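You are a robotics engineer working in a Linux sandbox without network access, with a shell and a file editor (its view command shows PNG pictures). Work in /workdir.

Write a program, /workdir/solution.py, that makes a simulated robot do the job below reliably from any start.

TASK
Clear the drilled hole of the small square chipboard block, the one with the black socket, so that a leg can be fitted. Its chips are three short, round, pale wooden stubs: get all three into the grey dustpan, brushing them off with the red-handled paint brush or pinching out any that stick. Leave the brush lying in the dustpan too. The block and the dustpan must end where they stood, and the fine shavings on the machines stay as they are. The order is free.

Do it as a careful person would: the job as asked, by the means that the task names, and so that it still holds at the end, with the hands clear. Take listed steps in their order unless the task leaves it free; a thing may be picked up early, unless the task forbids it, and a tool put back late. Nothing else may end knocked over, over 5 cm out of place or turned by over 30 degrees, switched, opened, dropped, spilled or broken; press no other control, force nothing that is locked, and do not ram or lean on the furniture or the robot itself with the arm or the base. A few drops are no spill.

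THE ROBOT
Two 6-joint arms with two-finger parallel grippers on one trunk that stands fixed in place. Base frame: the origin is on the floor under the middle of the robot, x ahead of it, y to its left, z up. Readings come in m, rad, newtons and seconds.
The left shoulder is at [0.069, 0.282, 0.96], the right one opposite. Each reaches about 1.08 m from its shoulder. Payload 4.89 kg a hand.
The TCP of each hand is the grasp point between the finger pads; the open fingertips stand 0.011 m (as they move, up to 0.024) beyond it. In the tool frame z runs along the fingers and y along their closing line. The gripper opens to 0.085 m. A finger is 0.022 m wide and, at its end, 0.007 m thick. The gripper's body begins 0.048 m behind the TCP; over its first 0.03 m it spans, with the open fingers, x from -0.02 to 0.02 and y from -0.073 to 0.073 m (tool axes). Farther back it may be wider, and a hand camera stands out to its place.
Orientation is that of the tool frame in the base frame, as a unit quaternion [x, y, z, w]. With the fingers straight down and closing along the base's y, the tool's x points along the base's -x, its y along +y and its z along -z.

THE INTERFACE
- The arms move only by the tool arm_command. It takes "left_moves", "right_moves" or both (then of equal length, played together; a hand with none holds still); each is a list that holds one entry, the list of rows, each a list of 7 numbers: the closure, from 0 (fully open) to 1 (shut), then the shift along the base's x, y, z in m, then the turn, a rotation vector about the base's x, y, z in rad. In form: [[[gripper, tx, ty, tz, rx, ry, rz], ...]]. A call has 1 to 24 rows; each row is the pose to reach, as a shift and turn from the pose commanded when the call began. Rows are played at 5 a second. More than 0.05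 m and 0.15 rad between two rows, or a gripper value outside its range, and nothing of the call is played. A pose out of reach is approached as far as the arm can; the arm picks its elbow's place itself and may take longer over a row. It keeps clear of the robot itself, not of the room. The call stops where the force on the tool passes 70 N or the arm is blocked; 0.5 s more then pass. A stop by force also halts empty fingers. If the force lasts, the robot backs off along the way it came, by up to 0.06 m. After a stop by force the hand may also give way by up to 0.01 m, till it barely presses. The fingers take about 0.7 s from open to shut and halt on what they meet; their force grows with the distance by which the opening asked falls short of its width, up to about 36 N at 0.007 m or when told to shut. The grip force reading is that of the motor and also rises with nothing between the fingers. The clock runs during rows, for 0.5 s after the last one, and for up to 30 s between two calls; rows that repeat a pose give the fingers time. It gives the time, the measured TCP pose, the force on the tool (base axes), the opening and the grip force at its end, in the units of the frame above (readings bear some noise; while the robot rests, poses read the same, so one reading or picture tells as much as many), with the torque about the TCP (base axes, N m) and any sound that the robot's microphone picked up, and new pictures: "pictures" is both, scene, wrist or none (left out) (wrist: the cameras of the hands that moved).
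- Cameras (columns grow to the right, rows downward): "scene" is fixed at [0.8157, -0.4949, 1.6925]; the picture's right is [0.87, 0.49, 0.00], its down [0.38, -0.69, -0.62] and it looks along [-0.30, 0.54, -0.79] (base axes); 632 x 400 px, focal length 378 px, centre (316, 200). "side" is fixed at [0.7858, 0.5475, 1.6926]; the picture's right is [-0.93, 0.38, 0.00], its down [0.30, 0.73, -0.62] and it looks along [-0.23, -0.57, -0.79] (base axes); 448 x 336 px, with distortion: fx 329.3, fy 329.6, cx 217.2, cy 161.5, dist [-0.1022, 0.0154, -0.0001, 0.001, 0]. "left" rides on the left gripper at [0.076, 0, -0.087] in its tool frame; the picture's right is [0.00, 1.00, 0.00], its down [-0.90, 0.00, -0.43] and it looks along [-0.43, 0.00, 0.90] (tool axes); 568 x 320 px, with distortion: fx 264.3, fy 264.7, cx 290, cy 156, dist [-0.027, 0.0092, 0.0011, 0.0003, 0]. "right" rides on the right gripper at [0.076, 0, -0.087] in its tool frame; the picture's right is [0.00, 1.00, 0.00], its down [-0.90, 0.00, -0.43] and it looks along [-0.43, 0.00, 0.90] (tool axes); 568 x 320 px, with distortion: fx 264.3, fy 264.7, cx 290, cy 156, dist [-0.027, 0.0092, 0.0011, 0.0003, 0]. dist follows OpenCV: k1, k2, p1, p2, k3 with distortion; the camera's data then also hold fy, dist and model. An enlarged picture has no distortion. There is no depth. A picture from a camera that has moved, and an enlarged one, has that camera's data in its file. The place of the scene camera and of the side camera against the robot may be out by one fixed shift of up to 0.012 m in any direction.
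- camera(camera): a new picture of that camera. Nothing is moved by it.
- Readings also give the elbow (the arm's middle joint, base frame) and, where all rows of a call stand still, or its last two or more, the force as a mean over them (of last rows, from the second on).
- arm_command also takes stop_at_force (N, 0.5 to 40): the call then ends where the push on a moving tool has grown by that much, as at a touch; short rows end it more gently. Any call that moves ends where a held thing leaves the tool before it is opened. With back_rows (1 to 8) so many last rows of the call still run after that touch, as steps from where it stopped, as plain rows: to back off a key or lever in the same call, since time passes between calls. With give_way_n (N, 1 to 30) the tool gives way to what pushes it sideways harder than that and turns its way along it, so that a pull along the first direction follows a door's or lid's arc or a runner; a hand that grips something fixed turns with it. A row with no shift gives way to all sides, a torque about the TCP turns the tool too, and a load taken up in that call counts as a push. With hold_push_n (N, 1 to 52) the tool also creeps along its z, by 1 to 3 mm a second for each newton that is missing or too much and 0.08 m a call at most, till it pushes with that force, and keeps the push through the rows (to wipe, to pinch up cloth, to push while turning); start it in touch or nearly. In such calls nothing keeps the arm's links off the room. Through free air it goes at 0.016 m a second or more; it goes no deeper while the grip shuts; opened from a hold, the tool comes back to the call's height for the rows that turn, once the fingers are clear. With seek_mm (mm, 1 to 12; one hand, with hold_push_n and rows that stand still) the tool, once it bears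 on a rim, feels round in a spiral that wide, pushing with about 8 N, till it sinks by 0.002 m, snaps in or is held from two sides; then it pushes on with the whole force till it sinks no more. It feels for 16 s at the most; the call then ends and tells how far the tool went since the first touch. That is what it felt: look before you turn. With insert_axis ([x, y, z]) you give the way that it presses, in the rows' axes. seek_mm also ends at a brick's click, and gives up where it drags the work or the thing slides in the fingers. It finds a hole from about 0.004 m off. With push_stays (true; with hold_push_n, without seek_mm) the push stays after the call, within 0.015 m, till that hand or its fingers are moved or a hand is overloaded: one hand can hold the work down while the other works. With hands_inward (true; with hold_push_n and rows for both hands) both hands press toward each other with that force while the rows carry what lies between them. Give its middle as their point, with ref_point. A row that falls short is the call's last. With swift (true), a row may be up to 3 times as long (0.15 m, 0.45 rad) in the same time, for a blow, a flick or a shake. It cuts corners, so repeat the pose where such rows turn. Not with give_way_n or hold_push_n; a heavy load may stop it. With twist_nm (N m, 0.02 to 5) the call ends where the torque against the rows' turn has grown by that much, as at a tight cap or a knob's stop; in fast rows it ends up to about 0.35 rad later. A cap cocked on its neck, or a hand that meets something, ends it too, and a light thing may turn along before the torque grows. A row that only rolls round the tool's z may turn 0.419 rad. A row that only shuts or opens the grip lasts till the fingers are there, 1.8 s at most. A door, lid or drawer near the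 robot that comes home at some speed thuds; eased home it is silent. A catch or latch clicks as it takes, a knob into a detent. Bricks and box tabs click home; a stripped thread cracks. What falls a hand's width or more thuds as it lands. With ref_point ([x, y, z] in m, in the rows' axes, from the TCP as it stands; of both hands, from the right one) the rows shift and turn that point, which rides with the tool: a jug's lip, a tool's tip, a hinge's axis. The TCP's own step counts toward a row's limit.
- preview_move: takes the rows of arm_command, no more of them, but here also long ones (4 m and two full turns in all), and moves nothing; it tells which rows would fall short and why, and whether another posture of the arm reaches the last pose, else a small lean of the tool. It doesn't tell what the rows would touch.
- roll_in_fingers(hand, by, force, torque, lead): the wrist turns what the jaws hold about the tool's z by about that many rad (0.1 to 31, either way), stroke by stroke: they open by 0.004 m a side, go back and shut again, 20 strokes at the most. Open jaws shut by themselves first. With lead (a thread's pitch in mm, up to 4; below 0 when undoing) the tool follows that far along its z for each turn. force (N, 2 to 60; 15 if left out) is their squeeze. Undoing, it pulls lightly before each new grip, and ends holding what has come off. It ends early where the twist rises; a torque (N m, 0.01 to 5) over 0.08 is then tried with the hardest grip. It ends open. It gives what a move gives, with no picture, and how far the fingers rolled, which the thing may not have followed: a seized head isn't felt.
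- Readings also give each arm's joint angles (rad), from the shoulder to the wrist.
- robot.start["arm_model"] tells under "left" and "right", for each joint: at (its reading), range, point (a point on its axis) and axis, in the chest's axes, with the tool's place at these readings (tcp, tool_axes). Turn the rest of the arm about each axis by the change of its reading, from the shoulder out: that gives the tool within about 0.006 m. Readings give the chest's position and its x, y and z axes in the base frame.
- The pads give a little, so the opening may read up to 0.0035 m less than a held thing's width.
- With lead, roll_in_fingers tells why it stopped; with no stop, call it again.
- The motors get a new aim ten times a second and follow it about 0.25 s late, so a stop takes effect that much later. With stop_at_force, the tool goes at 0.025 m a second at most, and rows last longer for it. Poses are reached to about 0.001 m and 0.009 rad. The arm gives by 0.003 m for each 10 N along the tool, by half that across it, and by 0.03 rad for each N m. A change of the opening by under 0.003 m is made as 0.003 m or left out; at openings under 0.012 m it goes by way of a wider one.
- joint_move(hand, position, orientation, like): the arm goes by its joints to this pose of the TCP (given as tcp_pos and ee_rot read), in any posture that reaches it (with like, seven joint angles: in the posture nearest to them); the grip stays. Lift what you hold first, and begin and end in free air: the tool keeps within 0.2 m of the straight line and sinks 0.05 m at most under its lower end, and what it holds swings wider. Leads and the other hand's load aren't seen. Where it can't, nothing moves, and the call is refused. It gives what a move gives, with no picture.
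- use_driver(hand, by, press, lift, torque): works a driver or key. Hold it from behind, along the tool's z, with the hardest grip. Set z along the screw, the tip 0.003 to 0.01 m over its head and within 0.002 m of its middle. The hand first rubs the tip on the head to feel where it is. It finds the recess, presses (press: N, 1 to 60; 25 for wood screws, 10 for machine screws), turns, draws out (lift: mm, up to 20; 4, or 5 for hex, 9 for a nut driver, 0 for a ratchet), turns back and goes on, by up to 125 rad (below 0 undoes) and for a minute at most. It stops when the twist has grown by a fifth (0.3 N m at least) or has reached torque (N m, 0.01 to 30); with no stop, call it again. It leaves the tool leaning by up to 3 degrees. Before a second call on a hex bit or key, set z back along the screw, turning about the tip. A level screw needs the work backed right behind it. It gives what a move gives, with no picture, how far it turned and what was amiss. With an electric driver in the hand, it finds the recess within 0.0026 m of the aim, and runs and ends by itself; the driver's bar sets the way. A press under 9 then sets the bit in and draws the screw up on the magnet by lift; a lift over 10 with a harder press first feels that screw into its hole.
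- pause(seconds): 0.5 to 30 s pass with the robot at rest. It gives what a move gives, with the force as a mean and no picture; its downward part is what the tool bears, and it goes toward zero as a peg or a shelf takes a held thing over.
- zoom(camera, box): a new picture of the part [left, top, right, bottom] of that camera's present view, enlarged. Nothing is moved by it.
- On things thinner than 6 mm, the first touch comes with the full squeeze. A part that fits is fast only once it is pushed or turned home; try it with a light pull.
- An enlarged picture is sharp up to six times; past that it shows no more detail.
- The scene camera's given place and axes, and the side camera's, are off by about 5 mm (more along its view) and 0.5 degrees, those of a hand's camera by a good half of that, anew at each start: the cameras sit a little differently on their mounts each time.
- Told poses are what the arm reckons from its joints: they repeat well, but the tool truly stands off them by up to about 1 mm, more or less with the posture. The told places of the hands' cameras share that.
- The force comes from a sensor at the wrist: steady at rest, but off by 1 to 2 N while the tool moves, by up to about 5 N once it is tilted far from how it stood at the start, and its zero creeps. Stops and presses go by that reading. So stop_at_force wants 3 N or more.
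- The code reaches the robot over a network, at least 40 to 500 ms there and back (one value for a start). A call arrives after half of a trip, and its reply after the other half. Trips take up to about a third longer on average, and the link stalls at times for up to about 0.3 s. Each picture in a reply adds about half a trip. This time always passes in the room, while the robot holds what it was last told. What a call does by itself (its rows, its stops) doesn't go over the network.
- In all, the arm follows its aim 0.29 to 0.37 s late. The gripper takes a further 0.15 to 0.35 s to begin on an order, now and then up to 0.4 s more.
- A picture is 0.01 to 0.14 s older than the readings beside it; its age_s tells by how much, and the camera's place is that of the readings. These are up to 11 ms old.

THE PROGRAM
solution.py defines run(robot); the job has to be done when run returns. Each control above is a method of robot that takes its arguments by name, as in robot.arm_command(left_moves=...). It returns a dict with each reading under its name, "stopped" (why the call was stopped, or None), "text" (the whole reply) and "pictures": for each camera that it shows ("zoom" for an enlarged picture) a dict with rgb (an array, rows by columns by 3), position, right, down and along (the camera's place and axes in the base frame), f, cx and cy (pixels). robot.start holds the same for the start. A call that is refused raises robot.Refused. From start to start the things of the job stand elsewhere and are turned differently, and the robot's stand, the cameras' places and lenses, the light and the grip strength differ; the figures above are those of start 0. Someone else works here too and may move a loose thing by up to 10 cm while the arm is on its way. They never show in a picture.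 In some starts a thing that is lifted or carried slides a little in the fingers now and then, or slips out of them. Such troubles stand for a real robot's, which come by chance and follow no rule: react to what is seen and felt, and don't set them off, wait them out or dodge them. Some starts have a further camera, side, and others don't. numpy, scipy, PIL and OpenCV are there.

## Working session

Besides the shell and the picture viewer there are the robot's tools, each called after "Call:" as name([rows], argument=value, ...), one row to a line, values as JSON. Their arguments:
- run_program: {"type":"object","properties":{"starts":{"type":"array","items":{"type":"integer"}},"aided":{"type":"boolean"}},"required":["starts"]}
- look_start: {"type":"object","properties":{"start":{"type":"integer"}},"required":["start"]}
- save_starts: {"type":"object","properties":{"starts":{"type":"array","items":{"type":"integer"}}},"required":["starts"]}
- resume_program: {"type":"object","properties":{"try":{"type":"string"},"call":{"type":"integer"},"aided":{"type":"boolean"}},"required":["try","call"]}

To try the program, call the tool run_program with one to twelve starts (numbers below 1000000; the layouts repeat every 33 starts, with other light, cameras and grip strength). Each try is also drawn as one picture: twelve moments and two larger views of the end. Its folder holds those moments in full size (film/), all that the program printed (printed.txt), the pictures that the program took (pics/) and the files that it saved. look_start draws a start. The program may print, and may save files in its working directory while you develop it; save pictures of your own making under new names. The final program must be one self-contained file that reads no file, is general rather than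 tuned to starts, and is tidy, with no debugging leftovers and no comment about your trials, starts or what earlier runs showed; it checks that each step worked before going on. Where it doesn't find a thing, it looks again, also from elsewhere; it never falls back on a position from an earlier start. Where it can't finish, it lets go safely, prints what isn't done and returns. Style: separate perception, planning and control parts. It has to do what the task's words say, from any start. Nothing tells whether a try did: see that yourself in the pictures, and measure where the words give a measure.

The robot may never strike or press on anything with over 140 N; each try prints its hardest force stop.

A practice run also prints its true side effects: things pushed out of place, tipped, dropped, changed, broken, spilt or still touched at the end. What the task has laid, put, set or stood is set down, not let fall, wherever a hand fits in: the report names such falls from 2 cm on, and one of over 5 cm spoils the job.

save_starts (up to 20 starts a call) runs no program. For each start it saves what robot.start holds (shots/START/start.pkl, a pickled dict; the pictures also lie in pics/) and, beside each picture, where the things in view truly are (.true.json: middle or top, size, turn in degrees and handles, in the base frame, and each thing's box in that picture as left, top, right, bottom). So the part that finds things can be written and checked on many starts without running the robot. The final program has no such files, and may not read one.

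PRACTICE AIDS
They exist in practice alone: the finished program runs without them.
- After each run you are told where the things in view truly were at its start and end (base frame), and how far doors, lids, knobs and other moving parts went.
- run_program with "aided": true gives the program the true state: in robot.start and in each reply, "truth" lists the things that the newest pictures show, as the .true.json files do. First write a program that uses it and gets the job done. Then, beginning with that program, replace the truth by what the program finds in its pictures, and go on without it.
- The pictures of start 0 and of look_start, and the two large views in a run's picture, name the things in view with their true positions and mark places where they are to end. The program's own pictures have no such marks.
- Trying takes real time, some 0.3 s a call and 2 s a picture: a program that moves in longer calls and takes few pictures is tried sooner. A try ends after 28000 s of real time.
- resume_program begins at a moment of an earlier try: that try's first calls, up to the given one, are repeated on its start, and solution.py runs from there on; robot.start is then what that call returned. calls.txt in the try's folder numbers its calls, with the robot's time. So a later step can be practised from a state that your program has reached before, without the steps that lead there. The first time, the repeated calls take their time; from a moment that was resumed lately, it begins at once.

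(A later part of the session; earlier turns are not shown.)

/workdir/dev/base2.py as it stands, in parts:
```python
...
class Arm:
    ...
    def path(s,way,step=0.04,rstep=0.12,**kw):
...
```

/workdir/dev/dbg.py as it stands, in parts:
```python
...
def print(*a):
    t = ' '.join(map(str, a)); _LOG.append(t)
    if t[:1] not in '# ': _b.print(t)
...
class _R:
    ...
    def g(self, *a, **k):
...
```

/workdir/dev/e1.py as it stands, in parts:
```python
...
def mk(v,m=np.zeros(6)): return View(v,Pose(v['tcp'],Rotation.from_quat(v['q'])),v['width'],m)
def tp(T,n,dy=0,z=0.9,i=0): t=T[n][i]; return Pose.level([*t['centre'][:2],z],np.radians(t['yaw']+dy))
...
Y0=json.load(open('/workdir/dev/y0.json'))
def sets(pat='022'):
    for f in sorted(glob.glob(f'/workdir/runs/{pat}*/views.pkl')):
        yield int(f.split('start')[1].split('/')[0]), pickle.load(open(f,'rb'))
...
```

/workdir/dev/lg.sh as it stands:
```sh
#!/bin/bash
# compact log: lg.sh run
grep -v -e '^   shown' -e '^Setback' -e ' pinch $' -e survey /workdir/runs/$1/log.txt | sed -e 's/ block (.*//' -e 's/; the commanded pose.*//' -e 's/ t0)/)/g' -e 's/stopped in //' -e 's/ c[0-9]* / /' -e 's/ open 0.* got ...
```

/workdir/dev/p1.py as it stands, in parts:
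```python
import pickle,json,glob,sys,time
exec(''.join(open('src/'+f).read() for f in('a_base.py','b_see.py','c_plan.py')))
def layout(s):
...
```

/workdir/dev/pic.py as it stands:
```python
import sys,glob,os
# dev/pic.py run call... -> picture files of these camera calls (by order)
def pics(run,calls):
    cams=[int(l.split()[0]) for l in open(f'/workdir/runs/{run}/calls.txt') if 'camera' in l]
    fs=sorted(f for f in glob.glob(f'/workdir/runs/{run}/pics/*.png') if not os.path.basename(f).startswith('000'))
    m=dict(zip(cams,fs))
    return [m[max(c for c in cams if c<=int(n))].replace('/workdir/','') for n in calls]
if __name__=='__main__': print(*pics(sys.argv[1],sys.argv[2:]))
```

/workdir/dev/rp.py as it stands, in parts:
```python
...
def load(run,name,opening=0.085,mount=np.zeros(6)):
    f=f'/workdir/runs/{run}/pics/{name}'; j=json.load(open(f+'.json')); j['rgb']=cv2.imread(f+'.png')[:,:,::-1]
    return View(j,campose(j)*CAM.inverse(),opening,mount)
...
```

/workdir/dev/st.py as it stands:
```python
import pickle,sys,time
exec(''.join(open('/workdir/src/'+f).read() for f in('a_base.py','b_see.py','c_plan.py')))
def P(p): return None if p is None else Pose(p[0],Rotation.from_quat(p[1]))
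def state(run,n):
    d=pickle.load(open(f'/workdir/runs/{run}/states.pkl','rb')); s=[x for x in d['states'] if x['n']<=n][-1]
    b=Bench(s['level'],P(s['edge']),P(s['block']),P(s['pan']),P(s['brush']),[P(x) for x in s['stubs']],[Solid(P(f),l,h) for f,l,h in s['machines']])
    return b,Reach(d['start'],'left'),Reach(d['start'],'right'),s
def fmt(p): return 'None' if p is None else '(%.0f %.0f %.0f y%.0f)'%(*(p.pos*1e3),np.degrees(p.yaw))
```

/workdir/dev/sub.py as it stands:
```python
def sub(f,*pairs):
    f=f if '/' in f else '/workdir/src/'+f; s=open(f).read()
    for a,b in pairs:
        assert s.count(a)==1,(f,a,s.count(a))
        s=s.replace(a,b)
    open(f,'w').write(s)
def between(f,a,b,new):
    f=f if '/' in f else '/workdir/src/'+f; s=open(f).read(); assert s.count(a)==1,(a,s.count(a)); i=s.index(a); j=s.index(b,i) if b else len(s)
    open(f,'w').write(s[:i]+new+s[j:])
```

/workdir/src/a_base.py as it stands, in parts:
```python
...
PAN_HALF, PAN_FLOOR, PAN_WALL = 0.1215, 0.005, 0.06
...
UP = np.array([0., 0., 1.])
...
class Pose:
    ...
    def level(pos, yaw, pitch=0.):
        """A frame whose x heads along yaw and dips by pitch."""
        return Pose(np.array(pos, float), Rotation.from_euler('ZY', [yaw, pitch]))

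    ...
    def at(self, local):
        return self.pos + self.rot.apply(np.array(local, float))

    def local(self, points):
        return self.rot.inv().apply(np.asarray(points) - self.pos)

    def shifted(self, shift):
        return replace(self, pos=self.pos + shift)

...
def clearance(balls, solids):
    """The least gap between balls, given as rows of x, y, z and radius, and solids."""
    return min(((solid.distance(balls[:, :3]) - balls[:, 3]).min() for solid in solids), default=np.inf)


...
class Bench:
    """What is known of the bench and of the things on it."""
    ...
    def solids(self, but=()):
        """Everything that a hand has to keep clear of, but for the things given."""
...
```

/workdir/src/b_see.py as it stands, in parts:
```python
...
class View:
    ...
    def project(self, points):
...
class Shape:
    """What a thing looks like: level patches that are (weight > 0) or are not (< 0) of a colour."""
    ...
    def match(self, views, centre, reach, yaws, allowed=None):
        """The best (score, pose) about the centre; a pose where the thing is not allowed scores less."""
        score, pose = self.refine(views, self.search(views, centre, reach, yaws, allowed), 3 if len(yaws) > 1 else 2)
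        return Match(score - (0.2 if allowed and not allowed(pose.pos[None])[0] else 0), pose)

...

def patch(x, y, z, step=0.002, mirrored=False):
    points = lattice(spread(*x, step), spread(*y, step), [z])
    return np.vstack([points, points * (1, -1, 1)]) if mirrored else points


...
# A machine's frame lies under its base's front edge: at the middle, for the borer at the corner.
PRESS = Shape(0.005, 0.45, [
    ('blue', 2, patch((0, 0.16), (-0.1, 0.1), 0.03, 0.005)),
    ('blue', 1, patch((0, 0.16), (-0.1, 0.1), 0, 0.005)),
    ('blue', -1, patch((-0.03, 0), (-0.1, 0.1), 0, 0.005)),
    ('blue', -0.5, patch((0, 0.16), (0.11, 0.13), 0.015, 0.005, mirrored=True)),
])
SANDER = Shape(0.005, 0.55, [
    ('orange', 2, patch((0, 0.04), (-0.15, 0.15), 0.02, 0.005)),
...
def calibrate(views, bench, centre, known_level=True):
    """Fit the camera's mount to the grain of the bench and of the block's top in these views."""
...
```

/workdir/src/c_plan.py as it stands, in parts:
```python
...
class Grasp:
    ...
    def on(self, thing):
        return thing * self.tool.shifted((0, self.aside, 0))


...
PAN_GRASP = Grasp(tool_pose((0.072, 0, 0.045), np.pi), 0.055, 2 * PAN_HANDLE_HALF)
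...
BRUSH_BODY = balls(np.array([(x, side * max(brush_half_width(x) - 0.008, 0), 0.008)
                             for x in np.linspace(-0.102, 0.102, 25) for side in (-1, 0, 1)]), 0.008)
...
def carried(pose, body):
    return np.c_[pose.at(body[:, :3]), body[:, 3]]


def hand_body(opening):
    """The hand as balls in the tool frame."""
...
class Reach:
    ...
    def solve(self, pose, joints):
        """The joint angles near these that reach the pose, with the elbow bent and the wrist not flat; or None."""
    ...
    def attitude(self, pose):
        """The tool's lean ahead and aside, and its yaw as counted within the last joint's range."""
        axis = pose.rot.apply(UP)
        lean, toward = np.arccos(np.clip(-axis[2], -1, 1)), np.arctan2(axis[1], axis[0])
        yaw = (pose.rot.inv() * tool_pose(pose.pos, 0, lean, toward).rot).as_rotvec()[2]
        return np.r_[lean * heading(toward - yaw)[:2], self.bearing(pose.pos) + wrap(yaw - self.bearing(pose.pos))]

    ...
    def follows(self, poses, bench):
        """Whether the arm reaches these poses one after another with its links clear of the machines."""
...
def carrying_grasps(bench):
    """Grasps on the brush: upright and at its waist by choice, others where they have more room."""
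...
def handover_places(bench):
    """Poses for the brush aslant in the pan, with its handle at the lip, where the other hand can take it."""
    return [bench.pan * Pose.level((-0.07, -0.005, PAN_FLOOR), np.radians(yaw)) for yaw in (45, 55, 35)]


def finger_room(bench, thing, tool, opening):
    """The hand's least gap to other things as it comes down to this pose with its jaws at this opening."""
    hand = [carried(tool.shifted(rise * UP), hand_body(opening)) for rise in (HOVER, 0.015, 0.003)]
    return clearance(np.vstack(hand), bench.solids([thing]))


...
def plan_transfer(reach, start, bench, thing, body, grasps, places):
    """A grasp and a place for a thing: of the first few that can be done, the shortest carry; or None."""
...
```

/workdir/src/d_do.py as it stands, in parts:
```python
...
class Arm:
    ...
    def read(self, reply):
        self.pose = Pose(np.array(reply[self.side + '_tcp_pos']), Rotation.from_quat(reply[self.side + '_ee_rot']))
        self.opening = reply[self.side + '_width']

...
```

```bash
cd /workdir && grep survey runs/026_start6/log.txt | cut -c1-300; dev/lg.sh 026_start6 170 | grep -v -e FAILED -e '^  ' -e inspect | head -12; cat > /tmp/t.py <<'EOF'
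exec(open('/workdir/dev/st.py').read())
b,L,R,s=state('026_start2',226)
tool=PAN_GRASP.on(b.pan).shifted(PAN_WALL*UP)
print(fmt(tool),L.follows([tool],b),L.follows([PAN_GRASP.on(b.pan)],b),L.solve(tool,L.rest) is not None,clearance(carried(tool,hand_body(0.055)),b.solids()), np.degrees(L.attitude(tool)))
print({fmt(m.frame) for m in b.machines})
b,L,R,s=state('026_start6',22)
print({fmt(m.frame) for m in b.machines})
t=plan_transfer(R,P(s['right']),b,b.brush,BRUSH_BODY,carrying_grasps(b),handover_places(b)); g=t.grasp
print(g.tool.pos,g.opening,g.aside,finger_room(b,b.brush,g.on(b.brush),g.opening),np.degrees(R.attitude(g.on(b.brush))))
EOF
python3 /tmp/t.py; python3 dev/pic.py 026_start6 27 28
```

```text
#16 t33 c10 survey_left [-1.9  0.4 -0.2 -2.   0.5  1. ]level 0.8999 block (721 389 900 y-0) T(720 389 909 y-90 t0) stubs (720 388 939 y90) (680 388 923 y90) (720 348 923 y90) edge (573 400 900 y-0) mach 5
#23 t47 c2 survey_right brush (839 -125 900 y-179) T(838 -126 908 y-179 t0) pan (671 120 900 y90) mach (621 490 900 y-0) (800 8 900 y-0) (721 -422 900 y-0)
#207 t416 take left at [79.  0. 25.] got 0.0500
#212 t425 put (670 52 905 y-140)
#231 t465 take left at [ 0.  0. 20.] got 0.0096
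#236 t474 put (670 114 910 y90)
#254 t507 take left at [ 0.  0. 19.] got 0.0400
#260 t521 put (620 84 910 y-135)
#278 t556 take left at [ 0.  0. 20.] got 0.0096
#285 t574 put (745 53 910 y180)
The stubs and the brush lie in the dustpan.
(753 -105 1005 y90) False True False 0.025971774043207402 [ 0.          0.         89.61538494]
{'(721 393 900 y1)', '(900 -102 900 y1)', '(822 -519 900 y1)'}
{'(621 490 900 y-0)'}
runs/026_start6/pics/035_left.png runs/026_start6/pics/035_left.pngTraceback (most recent call last):
  File "/tmp/t.py", line 8, in <module>
    t=plan_transfer(R,P(s['right']),b,b.brush,BRUSH_BODY,carrying_grasps(b),handover_places(b)); g=t.grasp
                                                         ~~~~~~~~~~~~~~~^^^
  File "<string>", line 835, in carrying_grasps
  File "<string>", line 653, in on
TypeError: unsupported operand type(s) for *: 'NoneType' and 'Pose'
```

```bash
cd /workdir && for s in 0 2 27 31 3 7 14; do echo "== $s"; awk '/left the tool/{f=1; n=$2} / inspect /{if(f){print n, $0; f=0}} /FAILED/{if($0 !~ /lost what|clear way|not found/) print "     ", $0}' runs/026_start$s/log.txt | sed -e 's/ block (.*//' -e 's/ c[0-9]* inspect//' -e 's/ T([^)]*) brush/ brush/' | cut -c1-150; done; cat dev/e3.py dev/e4.py | head -40
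```

```text
== 0
69 #79 t195 pan (698 78 901 y-88) brush (691 148 906 y-44) T(691 148 913 y-44 t2)
162 #172 t431 pan (697 76 901 y-88) brush (715 178 906 y-145) T(714 177 914 y-146 t2)
      #209 take FAILED the thing is not where it was seen
      #209 pinch FAILED the thing is not where it was seen
== 2
31 #49 t108 pan (769 -24 900 y90) brush (1000 -276 900 y157) T(1002 -275 908 y158 t0)
94 #104 t237 pan (757 11 900 y-91) brush (757 86 905 y-47) T(758 86 913 y-46 t2)
== 27
69 #78 t162 pan (657 -0 900 y-90) brush (659 79 905 y-40) T(659 80 913 y-40 t2)
90 #105 t227 pan (656 -1 900 y-90) brush (725 -148 920 y107 p-10) T(724 -148 929 y108 t13)
143 #196 inspect FAILED the brush was not found
== 31
78 #87 t203 pan (723 159 899 y-90) brush (705 90 954 y93 p7) T(706 91 962 y93 t12)
      #93 take FAILED the jaws did not shut on the thing as meant
== 3
70 #79 t184 pan (665 160 900 y-90) brush (645 255 905 y-49) T(646 255 913 y-48 t2)
== 7
79 #88 t228 pan (706 68 900 y-91) brush (714 62 940 y93 p22) T(715 65 946 y94 t21)
95 #104 t266 pan (707 68 900 y-91) brush (728 101 932 y65 p16) T(731 104 939 y65 t15)
174 #183 t469 pan (709 67 900 y-90) brush (699 -3 954 y86 p5) T(700 -2 963 y87 t5)
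== 14
      #26 take FAILED the thing is not where it was seen
      #53 put FAILED the right hand did not get where it was sent
53 #65 t168 pan (772 27 900 y90) brush (834 -118 905 y105) T(834 -115 914 y106 t4)
72 #82 t214 pan (771 27 900 y90) brush (834 -119 905 y103) T(835 -116 914 y105 t4)
130 #139 t364 pan (756 64 900 y-90) brush (745 149 905 y-49) T(744 150 913 y-47 t2)
163 #172 t446 pan (756 63 900 y-90) brush (800 50 939 y80 p21) T(801 53 944 y80 t20)
211 #242 t656 pan (755 64 900 y-90) brush (872 216 905 y-176) T(865 215 918 y-176 t169)
249 #258 t701 pan (757 63 900 y-91) brush (717 177 905 y146) T(716 178 914 y147 t177)
265 #275 t744 pan (757 63 900 y-91) brush (721 170 905 y142) T(720 171 914 y142 t176)
import sys; sys.path.insert(0,'dev')
from e1 import *
for s,d in sets():
    T=d['truth']; ml=[v for v in d['views'] if v['tag']=='stub'][0]['mount']
    R=[mk(v) for v in d['views'] if v['tag']=='SR']; b=tp(T,'block',90,d['level']); y0=Y0[str(s%33)] if isinstance(Y0,dict) else Y0[s%33]
    bench=Bench(d['level'],block=b); c=np.array([b.pos[0]+0.01,-0.282,d['level']])
    m,_=calibrate(R,bench,c)
    out=[]
    for sh,t in((PRESS,(b.pos[0]+0.08,y0)),(SANDER,(b.pos[0]+0.005,y0-0.42))):
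        t=Pose.level((*t,d['level']),0)
        out+=[e(sh.refine([v],sh.search([v],c,0.4,[0]),2),t) for v in R]+['all',e(sh.refine(R,sh.search(R,c,0.4,[0]),2),t),'|']
    print(s,*out)
    br,pn=tp(T,'brush',0,d['level']),tp(T,'dustpan',180,d['level'])
    print('     pan',e(PAN.match(R[-1:],c,0.5,ANY_YAW),pn),e(PAN.match(R,c,0.5,ANY_YAW),pn),'brush',e(BRUSH.match(R[-1:],c,0.35,ANY_YAW),br),e(BRUSH.match(R,c,0.35,ANY_YAW),br), round(np.degrees(br.yaw)))
import sys; sys.path.insert(0,'dev')
from e1 import *
D=[]
for s,d in sets():
    T=d['truth']; R=[mk(v) for v in d['views'] if v['tag']=='SR']; b=tp(T,'block',90,d['level'])
    m,_=calibrate(R,Bench(d['level'],block=b),np.array([b.pos[0]+0.01,-0.282,d['level']]))
    D.append((s,R,[mk(v,m) for v in d['views'] if v['tag']=='brush'],tp(T,'brush',0,d['level'])))
pickle.dump([(s,br) for s,_,_,br in D],open('/tmp/x.pkl','wb')) if 0 else 0
ims=[]
for s,R,C,br in D:
    for v in (C or R[-1:])[:1]:
        g=br.at(lattice(np.arange(-0.125,0.125,0.0005),np.arange(-0.035,0.035,0.0005),[0.008])).reshape(500,140,3)
        im=cv2.remap(v.rgb[:,:,::-1].copy(),v.project(g).astype(np.float32),None,cv2.INTER_CUBIC).transpose(1,0,2).copy()
        for x in(-0.11,BRUSH_FERRULE,BRUSH_BRISTLES,0.11): cv2.line(im,(int((x+0.125)/0.0005),0),(int((x+0.125)/0.0005),139),(0,255,0),1)
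        cv2.putText(im,'%d %.0f %d'%(s,np.degrees(br.yaw),len(C)),(3,14),0,0.45,(0,255,255),1); ims.append(im)
cv2.imwrite('/tmp/m.png',np.vstack([np.hstack(ims[i:i+2]) for i in range(0,8,2)]))
```

```bash
cd /workdir && cp -r src /tmp/src_v2 && python3 dev/e3.py 2>&1 | grep -v '^     pan' | sed -e 's/.*all\(.*\)|.*all\(.*\)|/\1 \2/' | tr '\n' ';' ; cat > /tmp/ed2.py <<'EOF'
import sys; sys.path.insert(0,'dev')
from sub import *
sub('b_see.py',('''def patch(x, y''','''class Plinth(Shape):
    """A low box, whose outline runs along its foot on the sides that face a view and along its top elsewhere."""

    def placed(self, points, pose, view):
        eye = pose.local(view.pos)
        facing = np.where(np.abs(points[:, 0]) < 0.02, eye[0] < 0, (eye[1] - points[:, 1]) * points[:, 1] > 0)
        return pose.at(points - np.outer(points[:, 2] * facing, UP))


def patch(x, y'''))
between('b_see.py',"PRESS = Shape(","SANDER = Shape(",'''PRESS = Plinth(0.005, 0.45, [
    ('blue', 1, patch((0, 0.02), (-0.09, 0.09), 0.032, 0.004)),
    ('blue', -1, patch((-0.02, 0), (-0.09, 0.09), 0.032, 0.004)),
    ('blue', 2, patch((0.02, 0.14), (0.08, 0.1), 0.032, 0.004, mirrored=True)),
    ('blue', -2, patch((0.02, 0.14), (0.1, 0.12), 0.032, 0.004, mirrored=True)),
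])
''')
EOF
python3 /tmp/ed2.py; echo; python3 dev/e3.py 2>&1 | grep -v '^     pan' | sed -e 's/.*all\(.*\)|.*all\(.*\)|/\1 \2/' | tr '\n' ';'; for s in 0 2 17 6 27 31 1 3 7 9 10 14; do grep -h survey_right runs/026_start$s/log.txt | sed 's/.*mach//'; done
```

```text
 (  1   0  0|0.94) | (-11  23  0|0.24) ( -8   3  0|0.47) ( -3  -4  0  ( -3  -4  0|0.88) ; (  5  -2  0|0.93) | ( -1  -2  0|0.61) ( -1  -6  0|0.92) ( -1  -5  0  ( -1  -6  0|0.91) ; (  2  -3  0|0.93) | (-11   4  0|0.33) ( -2   8  0|0.54) ( -2  -0  0  ( -2  -1  0|0.85) ; (  2  -1  0|0.91) | ( -3   1  0|0.45) ( -3   1  0|0.90) ( -3   1  0  ( -3   1  0|0.89) ; (  2   1  0|0.94) | ( -4  -1  0|0.40) ( -3   3  0|0.41) ( -2  -6  0  ( -3  -5  0|0.91) ; (  2  -3  0|0.92) | (-18 -10  0|0.16) ( -8  -5  0|0.37) ( -3  -4  0  ( -4  -3  0|0.83) ; ( -0  -1  0|0.93) | ( -9   7  0|0.24) ( -8   3  0|0.44) ( -3   0  0  ( -3   0  0|0.88) ; (  2  -1  0|0.92) | ( -3  -3  0|0.67) ( -3  -4  0|0.52) ( -3  -5  0  ( -3  -3  0|0.89) ;
 (  4  -2  0|0.78) | (-11  23  0|0.24) ( -8   3  0|0.47) ( -3  -4  0  ( -3  -4  0|0.88) ; (  6  -4  0|0.72) | ( -1  -2  0|0.61) ( -1  -6  0|0.92) ( -1  -5  0  ( -1  -6  0|0.91) ; (  4  -3  0|0.68) | (-11   4  0|0.33) ( -2   8  0|0.54) ( -2  -0  0  ( -2  -1  0|0.85) ; (  5  -8  0|0.64) | ( -3   1  0|0.45) ( -3   1  0|0.90) ( -3   1  0  ( -3   1  0|0.89) ; (  5  -1  0|0.75) | ( -4  -1  0|0.40) ( -3   3  0|0.41) ( -2  -6  0  ( -3  -5  0|0.91) ; (  5  -5  0|0.70) | (-18 -10  0|0.16) ( -8  -5  0|0.37) ( -3  -4  0  ( -4  -3  0|0.83) ; (  5  -5  0|0.69) | ( -9   7  0|0.24) ( -8   3  0|0.44) ( -3   0  0  ( -3   0  0|0.88) ; (  5  -5  0|0.66) | ( -3  -3  0|0.67) ( -3  -4  0|0.52) ( -3  -5  0  ( -3  -3  0|0.89) ; (616 392 901 y1) (802 -101 901 y1) (721 -524 901 y1)
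 (721 393 900 y1) (900 -102 900 y1) (822 -519 900 y1)
 (665 444 901 y-1) (851 -51 901 y-1) (772 -471 901 y-1)
 (621 490 900 y-0) (800 8 900 y-0) (721 -422 900 y-0)
 (615 394 900 y1) (801 -103 900 y1) (721 -524 900 y1)
 (668 498 899 y-1) (847 1 899 y-1) (769 -420 899 y-1)
 (666 496 901 y1) (852 3 901 y1) (771 -421 901 y1)
 (613 496 900 y-1) (802 3 900 y-1) (720 -418 900 y-1)
 (669 443 900 y1) (852 -53 900 y1) (769 -473 900 y1)
 (720 440 900 y-0) (903 -50 900 y-0) (822 -470 900 y-0)
 (712 393 900 y0) (901 -101 900 y0) (822 -520 900 y0)
 (719 447 900 y1) (902 -52 900 y1) (824 -474 900 y1)
```

```bash
cd /workdir && cat dev/rp.py; cat > /tmp/t.py <<'EOF'
import sys; sys.path.insert(0,'dev')
from e1 import *
ims=[]
for s,d in list(sets())[:2]:
    T=d['truth']; R=[mk(v) for v in d['views'] if v['tag']=='SR']; b=tp(T,'block',90,d['level']); y0=Y0[str(s%33)] if isinstance(Y0,dict) else Y0[s%33]
    calibrate(R,Bench(d['level'],block=b),np.array([b.pos[0]+0.01,-0.282,d['level']]))
    t=Pose.level((b.pos[0]+0.08,y0,d['level']),0); row=[]
    for v in R:
        c=v.project(t.at([(0.06,0,0.02)]))[0]; k=2
        M=np.array([[k,0,210-k*c[0]],[0,k,160-k*c[1]]]); im=cv2.warpAffine(v.rgb[:,:,::-1].copy(),M,(420,320),flags=cv2.INTER_CUBIC)
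        for z,col in((0,(0,0,255)),(0.032,(0,255,255))):
            for p in v.project(t.at([(x,y,z) for x in np.arange(0,0.17,0.02) for y in(-0.1,0.1)]+[(0,y,z) for y in np.arange(-0.1,0.1,0.02)])):
                cv2.circle(im,tuple(np.rint(M@np.r_[p,1]).astype(int)),1,col,-1)
        row.append(im)
    ims.append(np.hstack(row))
cv2.imwrite('/tmp/m.png',np.vstack(ims))
EOF
python3 /tmp/t.py
```

```text
import pickle,json,glob,sys,time,os
exec(''.join(open('/workdir/src/'+f).read() for f in('a_base.py','b_see.py','c_plan.py')))
def campose(j): return Pose(np.array(j['position']),Rotation.from_matrix(np.array([j['right'],j['down'],j['along']]).T))
CAM=Pose(HAND_CAMERA,Rotation.from_matrix(np.array([[0,1,0],[-0.902,0,-0.431],[-0.431,0,0.902]]).T))
def load(run,name,opening=0.085,mount=np.zeros(6)):
    f=f'/workdir/runs/{run}/pics/{name}'; j=json.load(open(f+'.json')); j['rgb']=cv2.imread(f+'.png')[:,:,::-1]
    return View(j,campose(j)*CAM.inverse(),opening,mount)
def fmt(p): return 'None' if p is None else '(%.0f %.0f %.0f y%.1f p%.0f)'%(*(p.pos*1e3),np.degrees(p.yaw),np.degrees(p.pitch))
```

View /tmp/m.png

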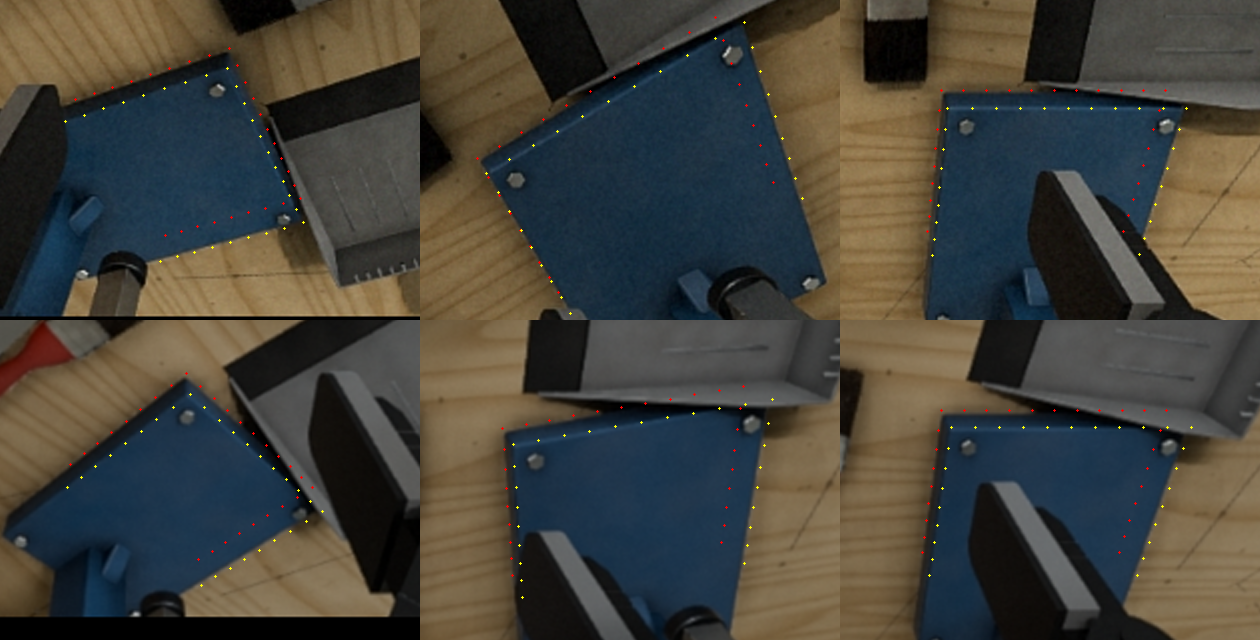

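```bash
cd /workdir && cat > /tmp/ed2.py <<'EOF'
import sys; sys.path.insert(0,'dev')
from sub import *
between('b_see.py',"class Plinth","def patch(x, y",'''class Plinth(Shape):
    """A low box, whose outline runs along the foot of a side that faces the view and along its top elsewhere."""

    def placed(self, points, pose, view):
        side = points[:, 1]
        facing = (np.abs(side) > 0.08) & ((pose.local(view.pos)[1] - side) * side > 0)
        return pose.at(points - np.outer(points[:, 2] * facing, UP))


''')
between('b_see.py',"PRESS = Plinth(","SANDER = Shape(",'''PRESS = Plinth(0.005, 0.45, [
    ('blue', 3, patch((0, 0.1), (-0.08, 0.08), 0.03, 0.005)),
    ('blue', -1, patch((-0.03, -0.005), (-0.08, 0.08), 0, 0.005)),
    ('wood', -1.5, patch((0.01, 0.14), (0.08, 0.099), 0.03, 0.004, mirrored=True)),
    ('wood', 1.5, patch((0.01, 0.14), (0.099, 0.118), 0.03, 0.004, mirrored=True)),
])
''')
EOF
python3 /tmp/ed2.py; python3 dev/e3.py 2>&1 | grep -v '^     pan' | sed -e 's/^[^a]*all\([^)]*)\).*/\1/' | tr '\n' ';'
cat > /tmp/t.py <<'EOF'
exec(open('/workdir/dev/rp.py').read())
Y0=json.load(open('dev/y0.json'))
for s in (0,2,17,6,27,31,1,3,7,9,10,14):
    run=f'026_start{s}'; st=[x for x in pickle.load(open(f'runs/{run}/states.pkl','rb'))['states'] if x['name']=='survey_right'][0]
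    fs=sorted(os.path.basename(f)[:-4] for f in glob.glob(f'runs/{run}/pics/*_right.png'))[1:4]
    V=[load(run,f,mount=st['mounts'][1]) for f in fs]; B=st['truth']['block'][0]['centre']
    e=Pose(st['edge'][0],Rotation.from_quat(st['edge'][1]))
    m=PRESS.match(V,np.array([B[0],-0.28,st['level']]),0.4,[e.yaw]); print(s,np.round((m.pose.pos[:2]-(B[0]+0.08,Y0[str(s)]))*1e3),'%.2f'%m.score,end='; ')
EOF
python3 /tmp/t.py
```

```text
 (  2   2  0|0.98); (  6   1  0|0.99); (  1  -3  0|0.96); (  4  -2  0|0.96); (  4   3  0|0.98); (  4  -1  0|0.98); (  3  -1  0|0.98); (  1  -1  0|0.97);0 [0. 0.] 0.97; 2 [ 3. -2.] 0.95; 17 [ 2. -2.] 0.96; 6 [-4.  4.] 0.79; 27 [ 3. -2.] 0.98; 31 [-9. -1.] 0.91; 1 [5. 2.] 0.97; 3 [-3.  3.] 0.95; 7 [ 5. -0.] 0.97; 9 [-2.  2.] 0.98; 10 [ 2. -2.] 0.97; 14 [ 3. -2.] 0.96; 
```

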